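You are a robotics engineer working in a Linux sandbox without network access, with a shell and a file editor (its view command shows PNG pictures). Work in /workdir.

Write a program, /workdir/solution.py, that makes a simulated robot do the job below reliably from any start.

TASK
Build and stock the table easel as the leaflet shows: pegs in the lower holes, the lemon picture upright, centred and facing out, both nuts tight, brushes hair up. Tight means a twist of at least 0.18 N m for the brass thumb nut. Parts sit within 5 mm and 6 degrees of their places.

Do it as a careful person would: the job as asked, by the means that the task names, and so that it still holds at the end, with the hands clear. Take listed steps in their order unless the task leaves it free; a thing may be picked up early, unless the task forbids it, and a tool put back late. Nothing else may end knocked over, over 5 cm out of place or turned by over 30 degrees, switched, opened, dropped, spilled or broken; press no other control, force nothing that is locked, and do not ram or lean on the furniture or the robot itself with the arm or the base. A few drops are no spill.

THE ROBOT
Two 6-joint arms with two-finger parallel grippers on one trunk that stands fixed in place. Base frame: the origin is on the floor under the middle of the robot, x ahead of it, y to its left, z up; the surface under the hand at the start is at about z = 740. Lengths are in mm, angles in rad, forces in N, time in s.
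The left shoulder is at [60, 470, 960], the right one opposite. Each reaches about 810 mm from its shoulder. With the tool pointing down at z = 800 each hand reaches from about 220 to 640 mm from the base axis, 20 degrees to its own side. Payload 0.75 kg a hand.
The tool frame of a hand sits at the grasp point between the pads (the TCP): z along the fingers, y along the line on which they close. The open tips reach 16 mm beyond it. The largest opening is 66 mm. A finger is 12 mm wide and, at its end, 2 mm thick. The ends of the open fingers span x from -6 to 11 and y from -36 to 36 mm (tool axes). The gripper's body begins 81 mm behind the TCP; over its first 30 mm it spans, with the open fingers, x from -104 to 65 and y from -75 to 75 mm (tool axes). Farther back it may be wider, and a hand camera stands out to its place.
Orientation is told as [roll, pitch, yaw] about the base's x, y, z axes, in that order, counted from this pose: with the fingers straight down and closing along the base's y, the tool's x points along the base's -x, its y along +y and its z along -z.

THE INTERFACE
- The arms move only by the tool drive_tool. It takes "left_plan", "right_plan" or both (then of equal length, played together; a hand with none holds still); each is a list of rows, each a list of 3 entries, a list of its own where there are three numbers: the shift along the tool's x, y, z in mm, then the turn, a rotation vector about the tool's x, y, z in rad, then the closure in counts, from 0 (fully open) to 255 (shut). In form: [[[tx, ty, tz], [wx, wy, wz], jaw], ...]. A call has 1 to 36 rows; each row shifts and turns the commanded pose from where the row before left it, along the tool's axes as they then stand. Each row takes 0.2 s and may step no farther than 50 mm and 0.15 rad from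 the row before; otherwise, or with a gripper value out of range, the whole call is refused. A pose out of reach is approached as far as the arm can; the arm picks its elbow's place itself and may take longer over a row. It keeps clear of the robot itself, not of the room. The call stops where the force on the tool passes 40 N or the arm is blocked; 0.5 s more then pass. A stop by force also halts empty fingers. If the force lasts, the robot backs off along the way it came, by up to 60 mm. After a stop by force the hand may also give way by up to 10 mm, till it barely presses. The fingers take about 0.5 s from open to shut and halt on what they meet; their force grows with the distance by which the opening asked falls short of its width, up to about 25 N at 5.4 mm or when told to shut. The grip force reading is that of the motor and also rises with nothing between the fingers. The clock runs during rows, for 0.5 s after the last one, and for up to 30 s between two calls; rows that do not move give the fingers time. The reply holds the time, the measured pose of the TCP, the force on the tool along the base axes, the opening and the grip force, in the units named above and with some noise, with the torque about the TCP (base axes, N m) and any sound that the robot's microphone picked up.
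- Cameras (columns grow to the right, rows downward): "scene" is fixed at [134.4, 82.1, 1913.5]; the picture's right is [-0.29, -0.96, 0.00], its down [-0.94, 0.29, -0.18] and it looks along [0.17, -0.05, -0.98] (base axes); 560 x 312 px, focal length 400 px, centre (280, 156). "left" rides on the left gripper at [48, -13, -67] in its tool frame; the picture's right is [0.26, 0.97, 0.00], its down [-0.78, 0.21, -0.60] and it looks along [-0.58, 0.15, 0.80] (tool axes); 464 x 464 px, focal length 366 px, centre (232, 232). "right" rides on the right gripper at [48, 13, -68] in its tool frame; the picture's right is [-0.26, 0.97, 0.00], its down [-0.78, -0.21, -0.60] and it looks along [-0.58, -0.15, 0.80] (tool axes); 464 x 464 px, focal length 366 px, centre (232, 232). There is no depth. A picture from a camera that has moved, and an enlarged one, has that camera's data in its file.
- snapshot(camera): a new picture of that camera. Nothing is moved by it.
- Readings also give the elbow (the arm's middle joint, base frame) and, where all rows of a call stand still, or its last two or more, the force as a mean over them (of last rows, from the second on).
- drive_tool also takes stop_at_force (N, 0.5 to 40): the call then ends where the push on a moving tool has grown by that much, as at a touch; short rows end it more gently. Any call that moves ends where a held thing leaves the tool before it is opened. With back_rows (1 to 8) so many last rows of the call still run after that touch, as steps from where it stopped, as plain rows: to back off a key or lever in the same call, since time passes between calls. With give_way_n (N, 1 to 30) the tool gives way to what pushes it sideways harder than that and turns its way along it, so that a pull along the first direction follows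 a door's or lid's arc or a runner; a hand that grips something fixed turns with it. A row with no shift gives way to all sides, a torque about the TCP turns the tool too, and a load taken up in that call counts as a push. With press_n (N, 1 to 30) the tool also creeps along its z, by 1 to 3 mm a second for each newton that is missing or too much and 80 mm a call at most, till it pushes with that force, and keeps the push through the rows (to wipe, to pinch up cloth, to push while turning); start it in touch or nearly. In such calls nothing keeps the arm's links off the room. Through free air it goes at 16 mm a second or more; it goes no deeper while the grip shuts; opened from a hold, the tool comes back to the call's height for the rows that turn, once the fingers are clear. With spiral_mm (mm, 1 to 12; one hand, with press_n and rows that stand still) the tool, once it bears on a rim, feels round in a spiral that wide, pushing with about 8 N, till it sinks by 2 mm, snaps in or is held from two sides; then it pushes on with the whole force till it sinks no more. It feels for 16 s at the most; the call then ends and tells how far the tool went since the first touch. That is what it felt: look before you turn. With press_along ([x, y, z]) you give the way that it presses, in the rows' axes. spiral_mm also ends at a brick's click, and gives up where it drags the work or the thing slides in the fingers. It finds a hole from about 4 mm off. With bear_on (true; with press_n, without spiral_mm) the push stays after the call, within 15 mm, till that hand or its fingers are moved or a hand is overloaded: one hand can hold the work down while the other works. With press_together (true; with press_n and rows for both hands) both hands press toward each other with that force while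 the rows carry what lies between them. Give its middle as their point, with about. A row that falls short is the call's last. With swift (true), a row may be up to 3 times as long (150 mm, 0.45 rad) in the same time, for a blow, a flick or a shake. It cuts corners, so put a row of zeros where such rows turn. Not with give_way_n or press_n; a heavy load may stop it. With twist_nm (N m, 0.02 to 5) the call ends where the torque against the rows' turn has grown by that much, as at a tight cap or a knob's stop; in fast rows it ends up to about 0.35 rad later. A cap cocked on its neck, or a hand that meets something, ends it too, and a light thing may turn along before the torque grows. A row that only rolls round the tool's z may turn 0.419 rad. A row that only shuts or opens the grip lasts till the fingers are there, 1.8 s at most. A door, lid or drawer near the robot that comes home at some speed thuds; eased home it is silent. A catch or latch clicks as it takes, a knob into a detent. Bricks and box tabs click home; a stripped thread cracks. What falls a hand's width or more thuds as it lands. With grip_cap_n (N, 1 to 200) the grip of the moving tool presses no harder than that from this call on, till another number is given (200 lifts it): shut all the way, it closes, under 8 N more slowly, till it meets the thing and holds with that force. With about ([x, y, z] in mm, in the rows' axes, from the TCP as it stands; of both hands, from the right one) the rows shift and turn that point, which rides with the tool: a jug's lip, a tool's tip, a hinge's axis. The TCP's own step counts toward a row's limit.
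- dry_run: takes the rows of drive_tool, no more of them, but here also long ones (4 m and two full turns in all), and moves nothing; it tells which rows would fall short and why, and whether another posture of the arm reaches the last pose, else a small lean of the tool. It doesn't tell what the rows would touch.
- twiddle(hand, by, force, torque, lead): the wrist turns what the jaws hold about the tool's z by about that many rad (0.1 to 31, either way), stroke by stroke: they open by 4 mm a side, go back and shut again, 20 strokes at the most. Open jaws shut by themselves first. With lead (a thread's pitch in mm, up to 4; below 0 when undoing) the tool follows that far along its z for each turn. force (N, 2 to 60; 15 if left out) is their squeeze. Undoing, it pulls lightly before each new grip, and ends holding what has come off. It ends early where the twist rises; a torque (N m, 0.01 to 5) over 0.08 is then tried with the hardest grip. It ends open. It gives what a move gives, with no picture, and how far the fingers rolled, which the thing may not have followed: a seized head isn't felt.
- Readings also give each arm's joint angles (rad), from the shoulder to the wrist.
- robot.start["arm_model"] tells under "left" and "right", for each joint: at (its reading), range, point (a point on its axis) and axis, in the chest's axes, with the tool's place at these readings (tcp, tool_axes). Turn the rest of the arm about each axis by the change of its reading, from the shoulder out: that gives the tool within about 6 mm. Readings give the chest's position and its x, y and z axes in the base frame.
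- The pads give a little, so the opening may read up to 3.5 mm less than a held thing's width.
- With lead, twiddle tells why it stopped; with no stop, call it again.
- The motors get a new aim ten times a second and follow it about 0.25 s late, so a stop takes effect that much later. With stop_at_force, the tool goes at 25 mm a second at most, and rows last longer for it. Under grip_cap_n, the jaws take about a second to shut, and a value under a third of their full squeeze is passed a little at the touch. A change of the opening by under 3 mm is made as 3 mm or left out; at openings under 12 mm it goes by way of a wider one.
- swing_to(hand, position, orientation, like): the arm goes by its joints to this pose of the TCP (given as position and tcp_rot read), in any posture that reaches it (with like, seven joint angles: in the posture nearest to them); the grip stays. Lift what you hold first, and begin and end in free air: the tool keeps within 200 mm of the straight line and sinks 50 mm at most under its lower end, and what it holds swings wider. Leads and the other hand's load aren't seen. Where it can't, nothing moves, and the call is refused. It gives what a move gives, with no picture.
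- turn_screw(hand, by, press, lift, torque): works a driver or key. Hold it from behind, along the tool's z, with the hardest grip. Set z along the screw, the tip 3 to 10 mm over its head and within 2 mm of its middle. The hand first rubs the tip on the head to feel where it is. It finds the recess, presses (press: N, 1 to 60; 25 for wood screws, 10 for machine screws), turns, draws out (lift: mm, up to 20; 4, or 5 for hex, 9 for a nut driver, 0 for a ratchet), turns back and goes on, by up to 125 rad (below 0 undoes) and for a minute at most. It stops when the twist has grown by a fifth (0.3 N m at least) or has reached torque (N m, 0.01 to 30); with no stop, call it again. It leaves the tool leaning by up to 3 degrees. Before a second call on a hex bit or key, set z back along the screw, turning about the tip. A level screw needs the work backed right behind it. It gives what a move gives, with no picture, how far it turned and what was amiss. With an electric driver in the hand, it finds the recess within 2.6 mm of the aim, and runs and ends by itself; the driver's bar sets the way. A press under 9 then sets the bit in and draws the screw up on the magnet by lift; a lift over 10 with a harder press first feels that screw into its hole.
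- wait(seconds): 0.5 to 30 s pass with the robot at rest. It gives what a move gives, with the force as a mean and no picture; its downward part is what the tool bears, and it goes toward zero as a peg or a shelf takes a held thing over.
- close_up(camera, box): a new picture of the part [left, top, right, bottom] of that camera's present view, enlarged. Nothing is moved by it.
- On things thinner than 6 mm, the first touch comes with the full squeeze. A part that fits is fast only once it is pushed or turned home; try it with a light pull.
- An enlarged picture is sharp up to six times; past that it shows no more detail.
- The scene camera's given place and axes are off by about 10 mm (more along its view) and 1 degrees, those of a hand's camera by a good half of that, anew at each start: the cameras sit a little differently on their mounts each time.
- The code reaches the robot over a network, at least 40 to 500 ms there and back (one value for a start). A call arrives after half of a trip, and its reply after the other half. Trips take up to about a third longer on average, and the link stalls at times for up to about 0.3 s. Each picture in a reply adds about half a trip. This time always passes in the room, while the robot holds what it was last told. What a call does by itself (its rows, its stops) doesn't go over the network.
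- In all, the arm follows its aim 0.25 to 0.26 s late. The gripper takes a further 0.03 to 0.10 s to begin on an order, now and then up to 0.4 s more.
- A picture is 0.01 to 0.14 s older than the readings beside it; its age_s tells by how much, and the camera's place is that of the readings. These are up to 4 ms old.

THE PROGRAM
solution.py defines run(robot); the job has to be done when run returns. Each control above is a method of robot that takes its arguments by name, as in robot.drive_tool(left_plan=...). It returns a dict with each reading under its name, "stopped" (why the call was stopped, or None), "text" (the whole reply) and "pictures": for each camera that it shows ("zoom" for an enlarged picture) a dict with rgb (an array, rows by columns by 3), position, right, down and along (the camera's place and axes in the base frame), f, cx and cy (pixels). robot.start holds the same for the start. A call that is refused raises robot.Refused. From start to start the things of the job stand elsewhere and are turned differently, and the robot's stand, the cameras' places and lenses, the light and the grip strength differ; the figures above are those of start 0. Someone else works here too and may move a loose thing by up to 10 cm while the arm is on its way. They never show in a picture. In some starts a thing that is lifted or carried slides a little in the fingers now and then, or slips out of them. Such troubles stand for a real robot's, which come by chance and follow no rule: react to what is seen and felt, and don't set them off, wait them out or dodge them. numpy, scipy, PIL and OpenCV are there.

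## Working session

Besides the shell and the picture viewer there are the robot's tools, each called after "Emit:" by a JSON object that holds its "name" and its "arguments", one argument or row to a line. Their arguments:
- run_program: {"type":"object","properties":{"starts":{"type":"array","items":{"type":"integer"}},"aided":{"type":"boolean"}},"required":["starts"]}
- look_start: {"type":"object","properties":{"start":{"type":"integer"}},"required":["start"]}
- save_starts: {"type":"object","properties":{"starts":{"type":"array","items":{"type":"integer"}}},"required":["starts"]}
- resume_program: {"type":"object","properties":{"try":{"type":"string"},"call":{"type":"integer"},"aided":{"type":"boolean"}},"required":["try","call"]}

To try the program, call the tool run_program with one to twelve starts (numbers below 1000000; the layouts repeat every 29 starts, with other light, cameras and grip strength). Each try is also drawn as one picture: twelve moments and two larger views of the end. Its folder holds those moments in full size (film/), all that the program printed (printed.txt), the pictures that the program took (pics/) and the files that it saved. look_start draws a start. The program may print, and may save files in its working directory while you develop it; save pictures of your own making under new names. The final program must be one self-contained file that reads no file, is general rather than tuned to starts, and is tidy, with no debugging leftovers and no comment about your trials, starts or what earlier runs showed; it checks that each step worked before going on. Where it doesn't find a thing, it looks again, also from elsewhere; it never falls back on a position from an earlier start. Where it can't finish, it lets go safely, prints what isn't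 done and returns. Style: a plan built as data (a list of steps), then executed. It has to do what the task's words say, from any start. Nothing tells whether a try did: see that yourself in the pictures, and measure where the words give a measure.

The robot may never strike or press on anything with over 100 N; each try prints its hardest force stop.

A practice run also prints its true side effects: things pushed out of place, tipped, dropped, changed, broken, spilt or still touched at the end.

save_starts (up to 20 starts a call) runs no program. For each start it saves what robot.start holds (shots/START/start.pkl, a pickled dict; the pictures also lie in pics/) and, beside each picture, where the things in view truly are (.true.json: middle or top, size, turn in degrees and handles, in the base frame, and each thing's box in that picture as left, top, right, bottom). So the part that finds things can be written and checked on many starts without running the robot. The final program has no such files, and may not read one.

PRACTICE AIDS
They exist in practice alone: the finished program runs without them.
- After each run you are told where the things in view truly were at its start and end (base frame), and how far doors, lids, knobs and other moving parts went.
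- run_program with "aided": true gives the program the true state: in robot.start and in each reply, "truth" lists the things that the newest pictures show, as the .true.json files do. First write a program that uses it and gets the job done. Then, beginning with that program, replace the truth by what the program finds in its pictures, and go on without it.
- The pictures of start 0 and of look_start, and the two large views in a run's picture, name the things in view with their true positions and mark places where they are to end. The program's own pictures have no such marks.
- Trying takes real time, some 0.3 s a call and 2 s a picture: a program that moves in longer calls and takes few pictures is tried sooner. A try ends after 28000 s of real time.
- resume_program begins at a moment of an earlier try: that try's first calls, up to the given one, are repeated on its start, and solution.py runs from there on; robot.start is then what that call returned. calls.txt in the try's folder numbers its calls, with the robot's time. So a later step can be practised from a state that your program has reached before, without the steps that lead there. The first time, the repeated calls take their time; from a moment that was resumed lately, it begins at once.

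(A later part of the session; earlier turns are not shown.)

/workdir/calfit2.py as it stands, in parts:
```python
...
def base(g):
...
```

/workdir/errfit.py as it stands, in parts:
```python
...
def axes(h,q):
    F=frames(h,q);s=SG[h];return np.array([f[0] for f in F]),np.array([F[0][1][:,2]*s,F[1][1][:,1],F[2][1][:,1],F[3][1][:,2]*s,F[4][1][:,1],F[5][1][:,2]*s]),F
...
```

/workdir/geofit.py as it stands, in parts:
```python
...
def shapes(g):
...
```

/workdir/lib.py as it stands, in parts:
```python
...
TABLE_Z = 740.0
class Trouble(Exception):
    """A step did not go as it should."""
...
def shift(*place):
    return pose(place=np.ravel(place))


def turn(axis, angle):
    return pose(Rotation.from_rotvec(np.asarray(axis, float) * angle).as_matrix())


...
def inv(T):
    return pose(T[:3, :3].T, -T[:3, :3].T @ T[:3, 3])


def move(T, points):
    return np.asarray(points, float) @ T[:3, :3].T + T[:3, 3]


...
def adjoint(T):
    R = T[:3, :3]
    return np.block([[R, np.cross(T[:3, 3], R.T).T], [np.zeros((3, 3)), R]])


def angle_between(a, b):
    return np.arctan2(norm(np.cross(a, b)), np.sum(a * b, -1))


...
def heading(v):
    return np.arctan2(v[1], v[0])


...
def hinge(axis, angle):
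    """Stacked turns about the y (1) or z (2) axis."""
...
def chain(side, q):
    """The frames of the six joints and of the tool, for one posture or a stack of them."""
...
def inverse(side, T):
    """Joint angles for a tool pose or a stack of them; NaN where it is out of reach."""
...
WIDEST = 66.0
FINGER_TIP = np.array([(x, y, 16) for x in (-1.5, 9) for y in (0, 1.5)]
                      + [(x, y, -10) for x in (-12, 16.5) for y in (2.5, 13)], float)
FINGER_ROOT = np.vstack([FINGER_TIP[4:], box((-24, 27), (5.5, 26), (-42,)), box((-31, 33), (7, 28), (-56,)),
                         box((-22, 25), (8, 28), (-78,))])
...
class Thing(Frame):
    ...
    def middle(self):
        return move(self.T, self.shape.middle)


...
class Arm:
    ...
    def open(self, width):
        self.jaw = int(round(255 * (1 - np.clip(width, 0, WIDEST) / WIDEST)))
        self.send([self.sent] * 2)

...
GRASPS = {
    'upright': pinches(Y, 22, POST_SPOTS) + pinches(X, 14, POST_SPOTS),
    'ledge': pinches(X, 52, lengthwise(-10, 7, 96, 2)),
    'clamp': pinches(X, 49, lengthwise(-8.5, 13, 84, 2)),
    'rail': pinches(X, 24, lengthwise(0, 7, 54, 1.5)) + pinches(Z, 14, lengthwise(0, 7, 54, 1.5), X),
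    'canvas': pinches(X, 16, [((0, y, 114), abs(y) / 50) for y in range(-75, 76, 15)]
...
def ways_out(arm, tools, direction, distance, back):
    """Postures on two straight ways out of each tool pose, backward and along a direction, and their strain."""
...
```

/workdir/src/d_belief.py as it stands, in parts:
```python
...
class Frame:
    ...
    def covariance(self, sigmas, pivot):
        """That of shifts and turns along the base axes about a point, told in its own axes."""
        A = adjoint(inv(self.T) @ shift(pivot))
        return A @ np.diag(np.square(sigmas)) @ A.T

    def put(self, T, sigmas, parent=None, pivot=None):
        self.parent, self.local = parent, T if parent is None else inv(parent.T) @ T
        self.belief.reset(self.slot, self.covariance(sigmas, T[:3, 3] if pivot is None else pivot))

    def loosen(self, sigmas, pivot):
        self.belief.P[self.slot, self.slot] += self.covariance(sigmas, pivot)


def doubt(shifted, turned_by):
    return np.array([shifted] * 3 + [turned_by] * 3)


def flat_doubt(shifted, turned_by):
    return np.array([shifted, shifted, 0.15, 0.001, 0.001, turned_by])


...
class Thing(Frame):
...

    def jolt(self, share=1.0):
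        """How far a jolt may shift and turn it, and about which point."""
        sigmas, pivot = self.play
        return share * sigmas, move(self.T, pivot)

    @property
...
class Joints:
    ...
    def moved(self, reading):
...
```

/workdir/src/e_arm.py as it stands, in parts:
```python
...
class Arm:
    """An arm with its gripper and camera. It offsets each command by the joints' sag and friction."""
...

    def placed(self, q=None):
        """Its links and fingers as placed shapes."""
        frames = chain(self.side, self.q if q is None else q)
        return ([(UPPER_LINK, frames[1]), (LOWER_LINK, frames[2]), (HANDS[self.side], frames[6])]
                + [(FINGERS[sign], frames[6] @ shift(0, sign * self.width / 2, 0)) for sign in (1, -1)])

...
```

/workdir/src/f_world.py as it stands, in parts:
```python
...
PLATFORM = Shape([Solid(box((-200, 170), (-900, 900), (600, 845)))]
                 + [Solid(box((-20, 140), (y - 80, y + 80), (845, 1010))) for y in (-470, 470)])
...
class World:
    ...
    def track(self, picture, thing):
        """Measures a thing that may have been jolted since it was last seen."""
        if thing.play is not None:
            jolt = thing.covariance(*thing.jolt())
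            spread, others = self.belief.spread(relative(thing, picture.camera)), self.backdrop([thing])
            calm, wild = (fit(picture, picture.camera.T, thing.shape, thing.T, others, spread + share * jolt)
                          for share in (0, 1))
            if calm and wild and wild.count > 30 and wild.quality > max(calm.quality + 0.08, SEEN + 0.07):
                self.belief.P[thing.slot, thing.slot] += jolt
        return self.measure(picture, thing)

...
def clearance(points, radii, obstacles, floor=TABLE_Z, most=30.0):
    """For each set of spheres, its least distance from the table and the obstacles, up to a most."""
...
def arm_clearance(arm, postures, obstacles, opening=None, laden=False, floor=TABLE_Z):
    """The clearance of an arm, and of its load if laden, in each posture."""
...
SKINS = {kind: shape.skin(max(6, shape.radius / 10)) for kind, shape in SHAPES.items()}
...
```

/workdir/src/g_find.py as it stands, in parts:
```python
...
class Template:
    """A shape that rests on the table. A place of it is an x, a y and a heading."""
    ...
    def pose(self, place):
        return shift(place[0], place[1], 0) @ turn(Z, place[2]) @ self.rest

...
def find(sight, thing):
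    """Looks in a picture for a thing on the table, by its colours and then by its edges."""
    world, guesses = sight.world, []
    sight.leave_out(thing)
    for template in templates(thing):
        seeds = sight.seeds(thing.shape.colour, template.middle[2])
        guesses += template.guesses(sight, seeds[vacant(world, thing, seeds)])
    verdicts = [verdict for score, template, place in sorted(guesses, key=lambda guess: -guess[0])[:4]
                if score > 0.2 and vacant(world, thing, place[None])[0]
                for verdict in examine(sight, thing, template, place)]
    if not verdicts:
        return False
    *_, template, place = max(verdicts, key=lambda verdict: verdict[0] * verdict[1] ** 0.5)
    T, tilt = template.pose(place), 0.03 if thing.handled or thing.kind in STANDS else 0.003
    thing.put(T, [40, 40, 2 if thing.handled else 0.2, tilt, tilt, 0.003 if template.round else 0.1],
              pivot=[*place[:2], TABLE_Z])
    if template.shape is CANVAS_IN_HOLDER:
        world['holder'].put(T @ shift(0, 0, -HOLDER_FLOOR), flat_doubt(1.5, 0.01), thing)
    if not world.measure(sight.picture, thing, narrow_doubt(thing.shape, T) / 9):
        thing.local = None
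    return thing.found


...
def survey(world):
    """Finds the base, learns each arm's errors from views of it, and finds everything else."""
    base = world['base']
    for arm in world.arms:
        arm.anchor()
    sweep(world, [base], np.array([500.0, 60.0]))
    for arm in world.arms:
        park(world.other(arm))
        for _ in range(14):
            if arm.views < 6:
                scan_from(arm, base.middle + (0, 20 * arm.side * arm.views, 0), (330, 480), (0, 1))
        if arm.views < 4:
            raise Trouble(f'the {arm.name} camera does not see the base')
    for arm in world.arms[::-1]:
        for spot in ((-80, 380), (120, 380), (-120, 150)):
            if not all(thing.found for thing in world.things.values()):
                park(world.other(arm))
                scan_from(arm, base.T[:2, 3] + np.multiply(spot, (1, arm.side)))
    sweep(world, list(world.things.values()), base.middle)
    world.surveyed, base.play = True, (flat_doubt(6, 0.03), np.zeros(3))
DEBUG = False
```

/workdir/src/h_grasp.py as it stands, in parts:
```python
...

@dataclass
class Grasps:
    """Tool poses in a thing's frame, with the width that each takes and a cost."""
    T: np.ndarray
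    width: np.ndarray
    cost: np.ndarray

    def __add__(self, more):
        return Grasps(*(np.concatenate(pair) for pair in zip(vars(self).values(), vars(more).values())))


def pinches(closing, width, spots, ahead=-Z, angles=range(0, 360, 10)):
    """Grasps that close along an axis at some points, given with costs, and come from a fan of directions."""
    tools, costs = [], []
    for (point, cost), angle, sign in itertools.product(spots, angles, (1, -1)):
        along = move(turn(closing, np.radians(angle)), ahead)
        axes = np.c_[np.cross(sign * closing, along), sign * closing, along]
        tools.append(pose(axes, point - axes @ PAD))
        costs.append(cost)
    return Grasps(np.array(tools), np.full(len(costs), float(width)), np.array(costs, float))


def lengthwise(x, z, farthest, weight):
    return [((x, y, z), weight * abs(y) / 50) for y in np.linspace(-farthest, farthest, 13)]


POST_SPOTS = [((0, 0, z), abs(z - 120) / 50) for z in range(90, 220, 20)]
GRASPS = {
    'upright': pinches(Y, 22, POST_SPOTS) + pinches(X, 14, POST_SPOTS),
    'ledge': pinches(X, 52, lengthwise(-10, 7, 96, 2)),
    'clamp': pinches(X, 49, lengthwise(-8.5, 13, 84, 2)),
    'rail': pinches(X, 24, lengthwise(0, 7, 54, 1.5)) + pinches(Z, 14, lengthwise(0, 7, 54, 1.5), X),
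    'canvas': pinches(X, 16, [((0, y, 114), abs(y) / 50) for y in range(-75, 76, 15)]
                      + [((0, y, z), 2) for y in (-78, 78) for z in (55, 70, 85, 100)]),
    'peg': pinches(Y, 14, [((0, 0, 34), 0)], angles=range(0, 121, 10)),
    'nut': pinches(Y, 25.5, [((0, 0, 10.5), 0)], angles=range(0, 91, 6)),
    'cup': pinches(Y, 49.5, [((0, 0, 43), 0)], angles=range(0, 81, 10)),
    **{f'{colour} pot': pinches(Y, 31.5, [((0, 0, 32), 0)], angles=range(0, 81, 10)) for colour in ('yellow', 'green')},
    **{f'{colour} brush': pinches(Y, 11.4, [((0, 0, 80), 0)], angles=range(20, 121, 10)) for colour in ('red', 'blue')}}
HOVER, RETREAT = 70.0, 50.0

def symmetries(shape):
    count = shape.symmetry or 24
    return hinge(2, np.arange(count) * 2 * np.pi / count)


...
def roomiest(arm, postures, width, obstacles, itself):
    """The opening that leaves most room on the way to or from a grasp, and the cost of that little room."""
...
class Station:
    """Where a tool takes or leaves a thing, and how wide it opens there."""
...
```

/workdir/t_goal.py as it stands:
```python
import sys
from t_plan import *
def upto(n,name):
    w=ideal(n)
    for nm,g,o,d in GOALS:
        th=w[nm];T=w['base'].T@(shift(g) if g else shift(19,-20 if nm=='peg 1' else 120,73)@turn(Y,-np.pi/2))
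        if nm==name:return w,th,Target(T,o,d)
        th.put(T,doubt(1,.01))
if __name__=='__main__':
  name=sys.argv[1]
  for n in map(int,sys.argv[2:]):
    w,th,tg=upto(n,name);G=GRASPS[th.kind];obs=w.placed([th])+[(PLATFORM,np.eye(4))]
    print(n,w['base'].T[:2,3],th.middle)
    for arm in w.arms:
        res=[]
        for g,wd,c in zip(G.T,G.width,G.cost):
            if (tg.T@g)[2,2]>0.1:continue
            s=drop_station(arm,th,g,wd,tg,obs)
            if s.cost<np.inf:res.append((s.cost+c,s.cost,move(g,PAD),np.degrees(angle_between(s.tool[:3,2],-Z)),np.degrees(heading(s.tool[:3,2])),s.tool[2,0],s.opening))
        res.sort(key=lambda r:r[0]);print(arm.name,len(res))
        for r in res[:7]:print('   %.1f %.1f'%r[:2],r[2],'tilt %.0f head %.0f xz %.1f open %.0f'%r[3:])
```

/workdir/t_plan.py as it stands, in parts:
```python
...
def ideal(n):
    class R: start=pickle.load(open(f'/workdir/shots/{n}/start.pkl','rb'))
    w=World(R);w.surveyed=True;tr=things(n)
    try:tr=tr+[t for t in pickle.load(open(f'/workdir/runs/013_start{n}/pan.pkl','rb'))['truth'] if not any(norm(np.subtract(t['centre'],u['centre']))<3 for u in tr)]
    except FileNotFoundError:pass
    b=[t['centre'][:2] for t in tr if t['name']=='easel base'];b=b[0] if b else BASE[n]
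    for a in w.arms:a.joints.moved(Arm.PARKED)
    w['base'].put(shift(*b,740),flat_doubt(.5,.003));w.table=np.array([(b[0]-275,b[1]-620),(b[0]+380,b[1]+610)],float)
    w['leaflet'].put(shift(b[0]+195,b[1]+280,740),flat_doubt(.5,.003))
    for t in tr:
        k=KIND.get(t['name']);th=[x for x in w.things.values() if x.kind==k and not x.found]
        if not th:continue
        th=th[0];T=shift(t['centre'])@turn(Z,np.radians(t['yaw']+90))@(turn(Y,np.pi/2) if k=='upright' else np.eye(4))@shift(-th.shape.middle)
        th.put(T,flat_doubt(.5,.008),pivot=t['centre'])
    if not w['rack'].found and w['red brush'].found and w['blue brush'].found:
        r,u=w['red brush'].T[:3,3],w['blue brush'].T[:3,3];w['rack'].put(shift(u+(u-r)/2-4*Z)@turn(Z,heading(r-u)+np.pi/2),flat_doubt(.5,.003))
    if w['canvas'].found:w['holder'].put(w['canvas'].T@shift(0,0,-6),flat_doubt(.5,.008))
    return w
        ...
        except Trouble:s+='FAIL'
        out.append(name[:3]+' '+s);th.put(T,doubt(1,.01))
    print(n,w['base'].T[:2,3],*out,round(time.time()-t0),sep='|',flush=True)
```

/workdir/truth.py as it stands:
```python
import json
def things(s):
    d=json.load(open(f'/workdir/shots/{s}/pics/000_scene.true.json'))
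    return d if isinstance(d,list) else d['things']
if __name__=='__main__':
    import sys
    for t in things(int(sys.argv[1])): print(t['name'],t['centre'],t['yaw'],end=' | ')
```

```bash
cd /workdir; export OMP_NUM_THREADS=1; python3 t_goal.py "peg 1" 0 1 12 15 16 | awk '/^[0-9lr]/{c=0} c++<5'; python3 t_goal.py "peg 2" 0 1 12 15 16 | awk '/^[0-9lr]/{c=0} c++<4';  python3 t_goal.py "clamp" 0 1 11 15 | awk '/^[0-9lr]/{c=0} c++<5'; python3 t_goal.py "rail" 0 1 11 15 | awk '/^[0-9lr]/{c=0} c++<4'
```

```text
0 [464.  50.] [ 596. -169.  763.]
left 8
   -0.4 -0.4 [ 0.  0. 34.] tilt 50 head 0 xz -0.8 open 42
   -0.4 -0.4 [ 0.  0. 34.] tilt 40 head 0 xz 0.6 open 42
   -0.4 -0.4 [ 0.  0. 34.] tilt 25 head -35 xz 0.3 open 42
   -0.4 -0.4 [ 0.  0. 34.] tilt 33 head -24 xz 0.5 open 42
right 13
   -0.4 -0.4 [ 0.  0. 34.] tilt 33 head 24 xz 0.5 open 42
   -0.4 -0.4 [ 0.  0. 34.] tilt 42 head 17 xz 0.6 open 42
   -0.3 -0.3 [ 0.  0. 34.] tilt 25 head 35 xz 0.3 open 42
   -0.2 -0.2 [ 0.  0. 34.] tilt 52 head 12 xz -0.7 open 42
1 [514. 100.] [ 703. -193.  763.]
left 11
   -0.4 -0.4 [ 0.  0. 34.] tilt 60 head 0 xz -0.9 open 42
   -0.4 -0.4 [ 0.  0. 34.] tilt 50 head 0 xz -0.8 open 42
   -0.4 -0.4 [ 0.  0. 34.] tilt 50 head 0 xz 0.8 open 42
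   -0.4 -0.4 [ 0.  0. 34.] tilt 40 head 0 xz 0.6 open 42
right 12
   0.7 0.7 [ 0.  0. 34.] tilt 48 head 31 xz -0.6 open 32
   0.8 0.8 [ 0.  0. 34.] tilt 41 head 41 xz 0.4 open 32
   0.8 0.8 [ 0.  0. 34.] tilt 48 head 31 xz 0.6 open 32
   0.8 0.8 [ 0.  0. 34.] tilt 41 head 41 xz -0.4 open 32
12 [464. -50.] [ 339. -321.  763.]
left 9
   -0.0 -0.0 [ 0.  0. 34.] tilt 48 head -31 xz 0.6 open 32
   0.0 0.0 [ 0.  0. 34.] tilt 48 head -31 xz -0.6 open 32
   0.1 0.1 [ 0.  0. 34.] tilt 36 head -54 xz 0.3 open 32
   0.2 0.2 [ 0.  0. 34.] tilt 56 head -23 xz -0.7 open 26
right 12
   -0.4 -0.4 [ 0.  0. 34.] tilt 60 head 0 xz -0.9 open 42
   -0.4 -0.4 [ 0.  0. 34.] tilt 50 head 0 xz -0.8 open 42
   -0.4 -0.4 [ 0.  0. 34.] tilt 50 head 0 xz 0.8 open 42
   -0.4 -0.4 [ 0.  0. 34.] tilt 40 head 0 xz 0.6 open 42
15 [614.  50.] [ 672. -414.  763.]
left 8
   0.7 0.7 [ 0.  0. 34.] tilt 52 head -12 xz -0.7 open 42
   0.7 0.7 [ 0.  0. 34.] tilt 64 head -56 xz 0.2 open 26
   0.7 0.7 [ 0.  0. 34.] tilt 64 head -16 xz -0.8 open 26
   0.8 0.8 [ 0.  0. 34.] tilt 52 head -12 xz 0.7 open 42
right 4
   5.0 5.0 [ 0.  0. 34.] tilt 56 head 23 xz -0.7 open 42
   5.5 5.5 [ 0.  0. 34.] tilt 56 head 23 xz 0.7 open 42
   5.7 5.7 [ 0.  0. 34.] tilt 48 head 31 xz 0.6 open 42
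   6.0 6.0 [ 0.  0. 34.] tilt 48 head 31 xz -0.6 open 42
16 [514. 200.] [632. 205. 763.]
left 13
   -0.4 -0.4 [ 0.  0. 34.] tilt 60 head 0 xz -0.9 open 42
   -0.4 -0.4 [ 0.  0. 34.] tilt 50 head 0 xz -0.8 open 42
   -0.4 -0.4 [ 0.  0. 34.] tilt 50 head 0 xz 0.8 open 42
   -0.4 -0.4 [ 0.  0. 34.] tilt 42 head 17 xz 0.6 open 42
right 0
0 [464.  50.] [ 471. -458.  763.]
left 13
   -0.4 -0.4 [ 0.  0. 34.] tilt 60 head 0 xz -0.9 open 42
   -0.4 -0.4 [ 0.  0. 34.] tilt 50 head 0 xz -0.8 open 42
   -0.4 -0.4 [ 0.  0. 34.] tilt 50 head 0 xz 0.8 open 42
right 0
0 [464.  50.] [ 360. -188.  750.]
left 134
   -0.7 -0.7 [-8.5  0.  13. ] tilt 30 head -90 xz -0.5 open 66
   -0.7 -0.7 [-8.5  0.  13. ] tilt 30 head -90 xz 0.5 open 66
   -0.6 -0.6 [-8.5  0.  13. ] tilt 20 head -90 xz 0.3 open 66
   -0.5 -0.5 [-8.5  0.  13. ] tilt 20 head -90 xz -0.3 open 66
right 57
   0.2 -0.4 [ -8.5 -14.   13. ] tilt 60 head 90 xz -0.9 open 66
   0.5 -0.7 [ -8.5 -28.   13. ] tilt 60 head 90 xz 0.9 open 66
   0.5 -0.7 [ -8.5 -28.   13. ] tilt 60 head 90 xz -0.9 open 66
   0.5 -0.7 [ -8.5 -28.   13. ] tilt 70 head 90 xz 0.9 open 66
1 [514. 100.] [330. 169. 750.]
left 122
   -0.7 -0.7 [-8.5  0.  13. ] tilt 30 head -90 xz -0.5 open 66
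   -0.7 -0.7 [-8.5  0.  13. ] tilt 30 head -90 xz 0.5 open 66
   -0.1 -0.7 [ -8.5 -14.   13. ] tilt 30 head -90 xz 0.5 open 66
   -0.1 -0.7 [-8.5 14.  13. ] tilt 50 head -90 xz 0.8 open 66
right 19
   2.7 0.5 [ -8.5 -56.   13. ] tilt 80 head 90 xz -1.0 open 66
   2.8 0.5 [ -8.5 -56.   13. ] tilt 80 head 90 xz 1.0 open 66
   2.8 0.0 [ -8.5 -70.   13. ] tilt 80 head 90 xz -1.0 open 66
   2.9 0.1 [ -8.5 -70.   13. ] tilt 80 head 90 xz 1.0 open 66
11 [564.  50.] [393. 101. 750.]
left 67
   -0.1 -0.6 [-8.5 14.  13. ] tilt 50 head -90 xz 0.8 open 66
   0.1 -0.5 [-8.5 14.  13. ] tilt 60 head -90 xz -0.9 open 66
   0.2 -0.4 [-8.5 14.  13. ] tilt 50 head -90 xz -0.8 open 66
   0.5 -0.7 [-8.5 28.  13. ] tilt 80 head -90 xz -1.0 open 66
right 8
   3.7 0.9 [ -8.5 -70.   13. ] tilt 80 head 90 xz 1.0 open 66
   3.7 0.4 [ -8.5 -84.   13. ] tilt 80 head 90 xz -1.0 open 66
   3.8 0.4 [ -8.5 -84.   13. ] tilt 80 head 90 xz 1.0 open 66
   4.2 1.4 [ -8.5 -70.   13. ] tilt 90 head 90 xz -1.0 open 66
15 [614.  50.] [ 489. -184.  750.]
left 36
   1.2 0.1 [-8.5 28.  13. ] tilt 80 head -90 xz -1.0 open 66
   1.2 0.1 [-8.5 28.  13. ] tilt 80 head -90 xz 1.0 open 66
   1.4 0.3 [-8.5 28.  13. ] tilt 70 head -90 xz 0.9 open 66
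   1.5 -0.2 [-8.5 42.  13. ] tilt 70 head -90 xz 0.9 open 66
right 0
0 [464.  50.] [394. 390. 747.]
left 270
   -0.5 -0.5 [0. 0. 7.] tilt 30 head -90 xz 0.5 open 52
   -0.5 -0.5 [0. 0. 7.] tilt 30 head -90 xz -0.5 open 52
   -0.5 -0.5 [0. 0. 7.] tilt 40 head -90 xz 0.6 open 52
right 78
   0.0 -0.5 [  0. -18.   7.] tilt 70 head 90 xz 0.9 open 52
   0.0 -0.5 [ 0. 18.  7.] tilt 70 head 90 xz 0.9 open 52
   0.1 -0.5 [  0. -18.   7.] tilt 60 head 90 xz 0.9 open 52
1 [514. 100.] [374. 459. 747.]
left 246
   -0.5 -0.5 [0. 0. 7.] tilt 30 head -90 xz 0.5 open 52
   -0.5 -0.5 [0. 0. 7.] tilt 30 head -90 xz -0.5 open 52
   -0.5 -0.5 [0. 0. 7.] tilt 40 head -90 xz 0.6 open 52
right 6
   3.0 1.4 [ 0. 54.  7.] tilt 80 head 90 xz 1.0 open 52
   3.0 1.4 [  0. -54.   7.] tilt 80 head 90 xz 1.0 open 52
   3.8 2.1 [ 0. 54.  7.] tilt 80 head 90 xz -1.0 open 52
11 [564.  50.] [494. 390. 747.]
left 108
   -0.5 -0.5 [0. 0. 7.] tilt 60 head -90 xz 0.9 open 52
   -0.5 -0.5 [0. 0. 7.] tilt 60 head -90 xz 0.9 open 52
   -0.2 -0.5 [ 0. -9.  7.] tilt 60 head -90 xz 0.9 open 52
right 0
15 [614.  50.] [569. 379. 747.]
left 28
   1.3 0.3 [  0. -36.   7.] tilt 80 head -90 xz -1.0 open 52
   1.3 0.3 [ 0. 36.  7.] tilt 80 head -90 xz -1.0 open 52
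   1.4 0.9 [  0. -18.   7.] tilt 80 head -90 xz -1.0 open 52
right 0Traceback (most recent call last):
  File "/workdir/t_goal.py", line 13, in <module>
    print(n,w['base'].T[:2,3],th.middle)
                              ^^^^^^^^^
  File "/workdir/lib.py", line 648, in middle
    return move(self.T, self.shape.middle)
  File "/workdir/lib.py", line 60, in move
    return np.asarray(points, float) @ T[:3, :3].T + T[:3, 3]
                                       ~^^^^^^^^
TypeError: 'NoneType' object is not subscriptable
```

```bash
cd /workdir; export OMP_NUM_THREADS=1; cat > t_canvas.py <<'EOF'
from t_plan import *
import glob,json
for n in range(20):
    tr=[t for t in things(n)]
    try:tr+=pickle.load(open(f'/workdir/runs/013_start{n}/pan.pkl','rb'))['truth']
    except FileNotFoundError:pass
    c=[t for t in tr if 'lemon' in t['name']];b=[t['centre'][:2] for t in tr if t['name']=='easel base']
    if not c:print(n,b[:1],'?');continue
    c=c[0];T0=shift(c['centre'])@turn(Z,np.radians(c['yaw']+90))@shift(0,0,-65)
    G=GRASPS['canvas'];best=[]
    class A:side=-1.0
    for d in (0,20,35,60,90,120,160):
      for ps in (0,12,22,35,50):
        ok=0
        for sg in (1,-1):
          for b_ in np.arange(8)*np.pi/4:
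            T=shift(d*np.cos(b_),d*np.sin(b_),0)@T0@turn(Z,sg*np.radians(ps))
            tools=T@G.T;tools=tools[tools[:,2,2]<0.05]
            st=ways_out(A,tools,Z,30,30)[1]
            if st.min()<2.2:ok=1
        if ok:best.append((d,ps));break
      if ok and ps==0:break
    print(n,b[:1],c['centre'][:2],c['yaw'],best)
EOF
python3 t_canvas.py
```

```text
0 [[464.0, 50.0]] [517.0, -252.0] -82.0 [(0, 0)]
1 [[514.0, 100.0]] [596.0, -269.0] -87.0 [(0, 0)]
2 [] [701.0, -142.0] -54.0 [(0, 35), (20, 35), (35, 35), (60, 22), (90, 12), (120, 0)]
3 [[514.0, 100.0]] [703.0, -208.0] -87.0 [(0, 22), (20, 12), (35, 12), (60, 12), (90, 0)]
4 [[514.0, 100.0]] [578.0, -238.0] -85.0 [(0, 0)]
5 [] [630.0, -140.0] -96.0 [(0, 0)]
6 [] [706.0, -135.0] -61.0 [(0, 50), (20, 50), (35, 35), (60, 35), (90, 22), (120, 12), (160, 0)]
7 [[514.0, 50.0]] [691.0, -140.0] -73.0 [(0, 35), (20, 35), (35, 22), (60, 22), (90, 12), (120, 0)]
8 [[514.0, 0.0]] [661.0, -322.0] -94.0 [(0, 0)]
9 [[514.0, 150.0]] [635.0, -165.0] -79.0 [(0, 12), (20, 12), (35, 0)]
10 [[514.0, 150.0]] [637.0, -125.0] -126.0 [(0, 0)]
11 [[564.0, 50.0]] [744.0, -158.0] -115.0 [(0, 0)]
12 [[464.0, -50.0]] [562.0, -412.0] -89.0 [(0, 0)]
13 [] [570.0, -270.0] -124.0 [(0, 0)]
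14 [[514.0, 150.0]] [694.0, -109.0] -82.0 [(0, 22), (20, 22), (35, 22), (60, 12), (90, 0)]
15 [[614.0, 50.0]] [683.0, -279.0] -121.0 [(0, 0)]
16 [] [662.0, -68.0] -78.0 [(0, 22), (20, 22), (35, 22), (60, 12), (90, 0)]
17 [] [649.0, -216.0] -55.0 [(0, 12), (20, 12), (35, 12), (60, 0)]
18 [] [543.0, -179.0] -96.0 [(0, 0)]
19 [] [558.0, -218.0] -60.0 [(0, 0)]
```

```bash
cd /workdir; python3 - <<'EOF'
import re
def sub(f,a,b,n=1):
    s=open(f).read();assert s.count(a)>=1,(f,a);open(f,'w').write(s.replace(a,b) if n==0 else s.replace(a,b,n))
f='src/d_belief.py'
sub(f,'''        """That of shifts and turns along the base axes about a point, told in its own axes."""
        A = adjoint(inv(self.T) @ shift(pivot))''','''        """That of shifts and turns along the axes of a pivot, told in its own axes."""
        A = adjoint(inv(self.T) @ pivot)''')
sub(f,"self.covariance(sigmas, T[:3, 3] if pivot is None else pivot))","self.covariance(sigmas, shift(T[:3, 3]) if pivot is None else pivot))")
sub(f,'''
    def loosen(self, sigmas, pivot):
        self.belief.P[self.slot, self.slot] += self.covariance(sigmas, pivot)
''','')
sub(f,'''    def jolt(self, share=1.0):
        """How far a jolt may shift and turn it, and about which point."""
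        sigmas, pivot = self.play
        return share * sigmas, move(self.T, pivot)
''','''    def loosen(self, share=1.0):
        """Allows that it has moved by a share of its play."""
        if self.play is not None:
            self.belief.P[self.slot, self.slot] += share ** 2 * self.play
''')
f='src/f_world.py'
sub(f,'''            jolt = thing.covariance(*thing.jolt())
''','')
sub(f,"spread + share * jolt)","spread + share * thing.play)")
sub(f,"                self.belief.P[thing.slot, thing.slot] += jolt\n","                thing.loosen()\n")
f='src/g_find.py'
sub(f,"pivot=[*place[:2], TABLE_Z])","pivot=shift(*place[:2], TABLE_Z))\n    thing.play = None")
sub(f,"True, (flat_doubt(6, 0.03), np.zeros(3))","True, base.covariance(flat_doubt(6, 0.03), base.T)")
sub('t_plan.py',"pivot=t['centre']","pivot=shift(t['centre'])")

s=open('src/h_grasp.py').read()
s=s[:s.index('@dataclass\nclass Target')]+'''@dataclass
class Target:
    """Where a thing is to go, the straight way by which it comes in, seen from there, and what will be beside it."""
    T: np.ndarray
    out: np.ndarray
    distance: float
    beside: tuple = ()

    def obstacles(self, world, thing):
        return world.placed([thing]) + [(PLATFORM, np.eye(4)), *self.beside]


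def drop_station(arm, thing, grasp, width, target):
    """The best way to bring a thing, held by that grasp, to a target."""
    tools, obstacles = target.T @ symmetries(thing.shape) @ grasp, target.obstacles(arm.world, thing)
    postures, strain = ways_out(arm, tools, target.out, target.distance, RETREAT)
    stations = [Station(np.inf, None, 0)]
    for k in np.argsort(strain)[:8]:
        if strain[k] - 0.6 < min(station.cost for station in stations):
            cost, opening = roomiest(arm, postures[k], width, obstacles, (thing.shape, target.T))
            stations.append(Station(cost + strain[k], tools[k], opening))
    return min(stations, key=lambda station: station.cost)


def prospects(arm, thing, target):
    """For each grasp of a thing, the least that bringing it to a target may cost."""
    grasps = GRASPS[thing.kind]
    tools = target.T @ symmetries(thing.shape)[:, None] @ grasps.T
    postures, strain = ways_out(arm, tools, target.out, target.distance, RETREAT)
    some = strain < np.inf
    if some.any():
        room = arm_clearance(arm, postures[some][:, 3], target.obstacles(arm.world, thing), grasps.width.min() + 7,
                             floor=TABLE_Z - 5)
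        strain[some] += np.where(room > 1, 0, np.inf)
    return strain.min(0)


def off_the_table(tools):
    """The tool poses, raised where the fingers would touch the table; and by how much."""
    lowest = (np.vstack([FINGER_TIP, FINGER_ROOT])[:, ::2] @ tools[:, 2, :3:2].T).min(0) + tools[:, 2, 3]
    rise, tools = np.maximum(TABLE_Z + 2 - lowest, 0), tools.copy()
    tools[:, 2, 3] += rise
    return tools, rise


@dataclass
class Carry:
    """One arm's way of taking a thing to a target."""
    cost: float
    arm: Arm = None
    width: float = 0.0
    pick: Station = None
    target: Target = None


def plan_carry(arm, thing, start, target, ahead=None, effort=150):
    """The best grasp with which an arm can take a thing from one target to another."""
    grasps, turns, best = GRASPS[thing.kind], symmetries(thing.shape), Carry(np.inf)
    ahead = prospects(arm, thing, target) if ahead is None else ahead
    which = np.flatnonzero(ahead < np.inf)
    tools, rise = off_the_table((start.T @ turns[:, None] @ grasps.T[which]).reshape(-1, 4, 4))
    some = np.flatnonzero((rise < 6.5) & (np.abs(tools[:, 2, 1]) < 0.2) & (tools[:, 2, 2] < 0.3))
    which, tools, rise = np.tile(which, len(turns))[some], tools[some], rise[some]
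    postures, strain = ways_out(arm, tools, start.out, start.distance, HOVER)
    costs, obstacles = grasps.cost[which] + np.square(rise / 4) + strain, start.obstacles(arm.world, thing)
    for k in np.argsort(costs + ahead[which])[:effort]:
        width, least = grasps.width[which[k]], ahead[which[k]]
        if costs[k] + least - 0.7 >= best.cost:
            break
        cost, opening = roomiest(arm, postures[k], width, obstacles, (thing.shape, start.T))
        pick = Station(cost + costs[k], tools[k], opening)
        if pick.cost + least - 0.4 < best.cost:
            cost = pick.cost + drop_station(arm, thing, inv(start.T) @ tools[k], width, target).cost
            best = cheapest([best, Carry(cost, arm, width, pick, target)])
    return best


def cheapest(carries):
    return min(carries, key=lambda carry: carry.cost)


def at_rest(T, beside=()):
    return Target(T, Z, 35.0, beside)


def free_places(world, thing, count, aloft=False):
    """Random places between the arms, well clear of everything, on the table or in the air above it."""
    rest = Template(thing.shape, X if thing.kind == 'upright' or thing.kind.endswith('brush') and not aloft else Z)
    spots = world.random.uniform((250, -250, -np.pi), (600, 250 if aloft else 600, np.pi), (20 * count, 3))
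    poses = np.array([rest.pose(spot) for spot in spots])
    poses[:, 2, 3] += aloft * world.random.uniform(90, 200, len(poses))
    skins = SKINS[thing.kind] @ poses[:, :3, :3].transpose(0, 2, 1) + poses[:, None, :3, 3]
    room = clearance(skins, np.zeros(skins.shape[1]), world.placed([thing]), 0, 70)
    on_table = ((skins[..., :2] > world.table[0] + 25) & (skins[..., :2] < world.table[1] - 25)).all((1, 2))
    before = move(inv(world['base'].T), poses[:, :3, 3]) - (0, 50, 0)
    before = (before[:, 0] < 0) | (np.abs(before[:, 1]) > 260)
    return poses[on_table & before & (room > (60 if aloft else 24))][:count]


HANDED_OVER = ('canvas', 'ledge', 'clamp', 'rail', 'red brush', 'blue brush')


def hand_at(arm, tool, opening):
    return tuple(arm.placed(inverse(arm.side, tool), opening))


def plan_fetch(world, thing, target):
    """The first carry that brings a thing toward a target: straight there, to the table or to the other hand."""
    arms = [arm for arm in world.arms if arm.load is not thing]
    start = at_rest(thing.T, tuple(part for arm in world.arms if arm.load is thing for part in arm.placed()))
    ahead = {arm: prospects(arm, thing, target) for arm in world.arms}
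    best = cheapest(plan_carry(arm, thing, start, target, ahead[arm]) for arm in arms)
    total = best.cost
    for aloft, detour in ((False, 4.0), (True, 6.0)):
        if total < detour + 1 or (thing.kind not in HANDED_OVER if aloft else thing.kind == 'canvas'):
            continue
        onward = [(plan_carry(arm, thing, at_rest(T), target, ahead[arm], 12), T)
                  for T in free_places(world, thing, 150 if thing.shape.symmetry else 40, aloft) for arm in world.arms]
        for second, T in sorted(onward, key=lambda pair: pair[0].cost)[:40]:
            if second.cost + detour + 0.5 < total:
                beside = [part for back in (0, HOVER) if aloft
                          for part in hand_at(second.arm, second.pick.tool @ shift(0, 0, -back), WIDEST)]
                first = cheapest([Carry(np.inf)] + [plan_carry(arm, thing, start, at_rest(T, beside), effort=40)
                                                    for arm in arms if not aloft or arm is not second.arm])
                if second.cost + detour + first.cost < total:
                    best, total = first, second.cost + detour + first.cost
    if total == np.inf:
        raise Trouble(f'no grasp was found for the {thing.name}')
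    return best
'''
s=s.replace("pinches(Y, 11.4, [((0, 0, 80), 0)], angles=range(20, 121, 10))","pinches(Y, 11, [((0, 0, 80), 0), ((0, 0, 55), 1.5), ((0, 0, 112), 1.5)], angles=range(20, 121, 10))")
open('src/h_grasp.py','w').write(s)
f='src/e_arm.py'
sub(f,'''    def placed(self, q=None):
        """Its links and fingers as placed shapes."""
        frames = chain(self.side, self.q if q is None else q)''','''    def placed(self, q=None, opening=None):
        """Its links and fingers as placed shapes."""
        frames, opening = chain(self.side, self.q if q is None else q), opening or self.width''')
sub(f,"shift(0, sign * self.width / 2, 0)","shift(0, sign * opening / 2, 0)")
sub('t_plan.py','''                th.put(c.target.T,doubt(1,.01));s+='>\'''','''                for a in w.arms:a.load=None;a.joints.moved(Arm.PARKED)
                if c.target.beside:
                    st=drop_station(c.arm,th,inv(th.T)@c.pick.tool,c.width,c.target);c.arm.joints.moved(inverse(c.arm.side,st.tool));c.arm.load=th;c.arm.width=c.width;s+='^'
                th.put(c.target.T,doubt(1,.01));s+='>\'''')
sub('t_plan.py',"        out.append(name","        for a in w.arms:a.load=None;a.joints.moved(Arm.PARKED)\n        out.append(name")
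EOF
export OMP_NUM_THREADS=1; python3 build.py; (python3 t_plan.py 0 1 11 > /tmp/a.txt 2>&1 &  python3 t_plan.py 12 15 5 > /tmp/b.txt 2>&1; wait); cat /tmp/a.txt /tmp/b.txt
```

```text
0|[464.  50.]|upr L-0.0/0|upr L0.2/10|peg FAIL|peg R-0.8/30>L-0.7/50|led L-0.5/0>L3.8/40|can R-0.2/60^>L-0.9/20|cla R-0.5/10^>L-0.1/90|rai L0.2/20|nut L-1.0/42|nut R-1.1/12>L0.2/30|gre R-0.6/0|yel L0.5/40|cup R-1.2/10|red R-0.8/30|blu R-0.8/20|86
1|[514. 100.]|upr L-0.2/0|upr L0.4/20|peg FAIL|peg |led L7.9/30|can R0.2/60^>L-0.9/20|cla L-0.2/40|rai L0.2/30|nut L-1.1/54|nut L-0.8/30|gre R-0.3/60|yel R0.6/30|cup R-0.9/50|red R-0.4/70|blu R-0.8/40|47
11|[564.  50.]|upr L0.7/10|upr L0.2/0|peg R0.2/40|peg R-0.5/50>L-0.8/40|led L-0.6/0>L3.8/40|can R2.7/60^>L3.2/40|cla L-1.3/10>L-0.5/50|rai L3.9/40|nut R-0.7/54|nut R-0.3/36>L-1.1/54|gre R-0.1/60|yel R0.5/40|cup R-1.2/40|red R-0.3/60|blu R-0.7/40|59
12|[464. -50.]|upr L2.5/20|upr L-0.2/0|peg R-0.8/40|peg R0.3/40|led L-0.6/0>L3.9/40|can R0.3/30|cla L-0.6/50|rai L0.3/40|nut R-0.3/24|nut R-0.4/48|gre R-0.4/0|yel R-0.6/0|cup R-1.3/40|red R-0.8/50|blu R-0.8/20|50
15|[614.  50.]|upr L2.4/10|upr L-0.1/0|peg R5.0/40|peg |led L-0.4/0>L7.5/60|can FAIL|cla R-0.5/10^>L0.5/80|rai FAIL|nut L0.7/42>L-0.8/54|nut R-1.1/12>L-0.6/42|gre R-0.4/70|yel R1.2/60|cup R-0.4/40|red R1.1/50|blu R-0.1/50|50
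5|[564. 150.]|upr L-0.2/0|upr L0.9/20|peg L-0.8/40|peg R-0.8/30>L-0.8/40|led L-0.6/0>L3.9/40|can R0.6/60^>L-0.8/20|cla R1.0/0^>L-0.3/60|rai L-0.4/0>L0.2/40|nut L-0.9/54|nut R-1.1/6>L-0.5/42|gre L0.1/70|yel R2.6/40|cup R0.3/50|red R3.9/70|blu R0.6/60|64
```

```bash
cd /workdir; export OMP_NUM_THREADS=1; cat > t_peg.py <<'EOF'
from t_plan import *
for n in range(20):
    try:w=ideal(n)
    except KeyError:continue
    for nm in ('peg 1','peg 2'):
        th=w[nm]
        if not th.found:print(n,nm,'?');continue
        G=pinches(Y,14,[((0,0,34),0),((0,0,40),0)],angles=range(0,91,5));tools=(th.T@hinge(2,np.arange(48)*np.pi/24)[:,None]@G.T).reshape(-1,4,4);best=-99,
        for arm in w.arms:
            P,st=ways_out(arm,tools,Z,35,70);ok=np.flatnonzero(st<np.inf)
            if not len(ok):continue
            obs=w.placed([th]);r=np.min([arm_clearance(arm,P[ok,j],obs,26,floor=735) for j in (0,1,3,6)],0);k=r.argmax()
            best=max(best,(r[k],arm.name,st[ok[k]],np.degrees(angle_between(tools[ok[k],:3,2],-Z)),np.degrees(heading(tools[ok[k],:3,2])),(r>1).sum()))
        if best[0]<12 or best[-1]<40:print(n,nm,th.middle[:2],w['canvas'].middle[:2] if w['canvas'].found else None,best)
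EOF
python3 t_peg.py
```

```text
0 peg 1 [ 596. -169.] [ 517. -252.] (np.float64(11.555408720668728), 'right', np.float64(2.542844217534511), np.float64(9.999999999999996), np.float64(-14.499999999999991), np.int64(15))
1 peg 1 [ 703. -193.] [ 596. -269.] (np.float64(-10.009445060684198), 'right', np.float64(2.5999520675314236), np.float64(45.00000000000001), np.float64(-5.000000000000001), np.int64(0))
1 peg 2 ?
4 peg 1 ?
4 peg 2 ?
8 peg 1 ?
8 peg 2 ?
9 peg 2 ?
10 peg 2 ?
15 peg 2 ?
```

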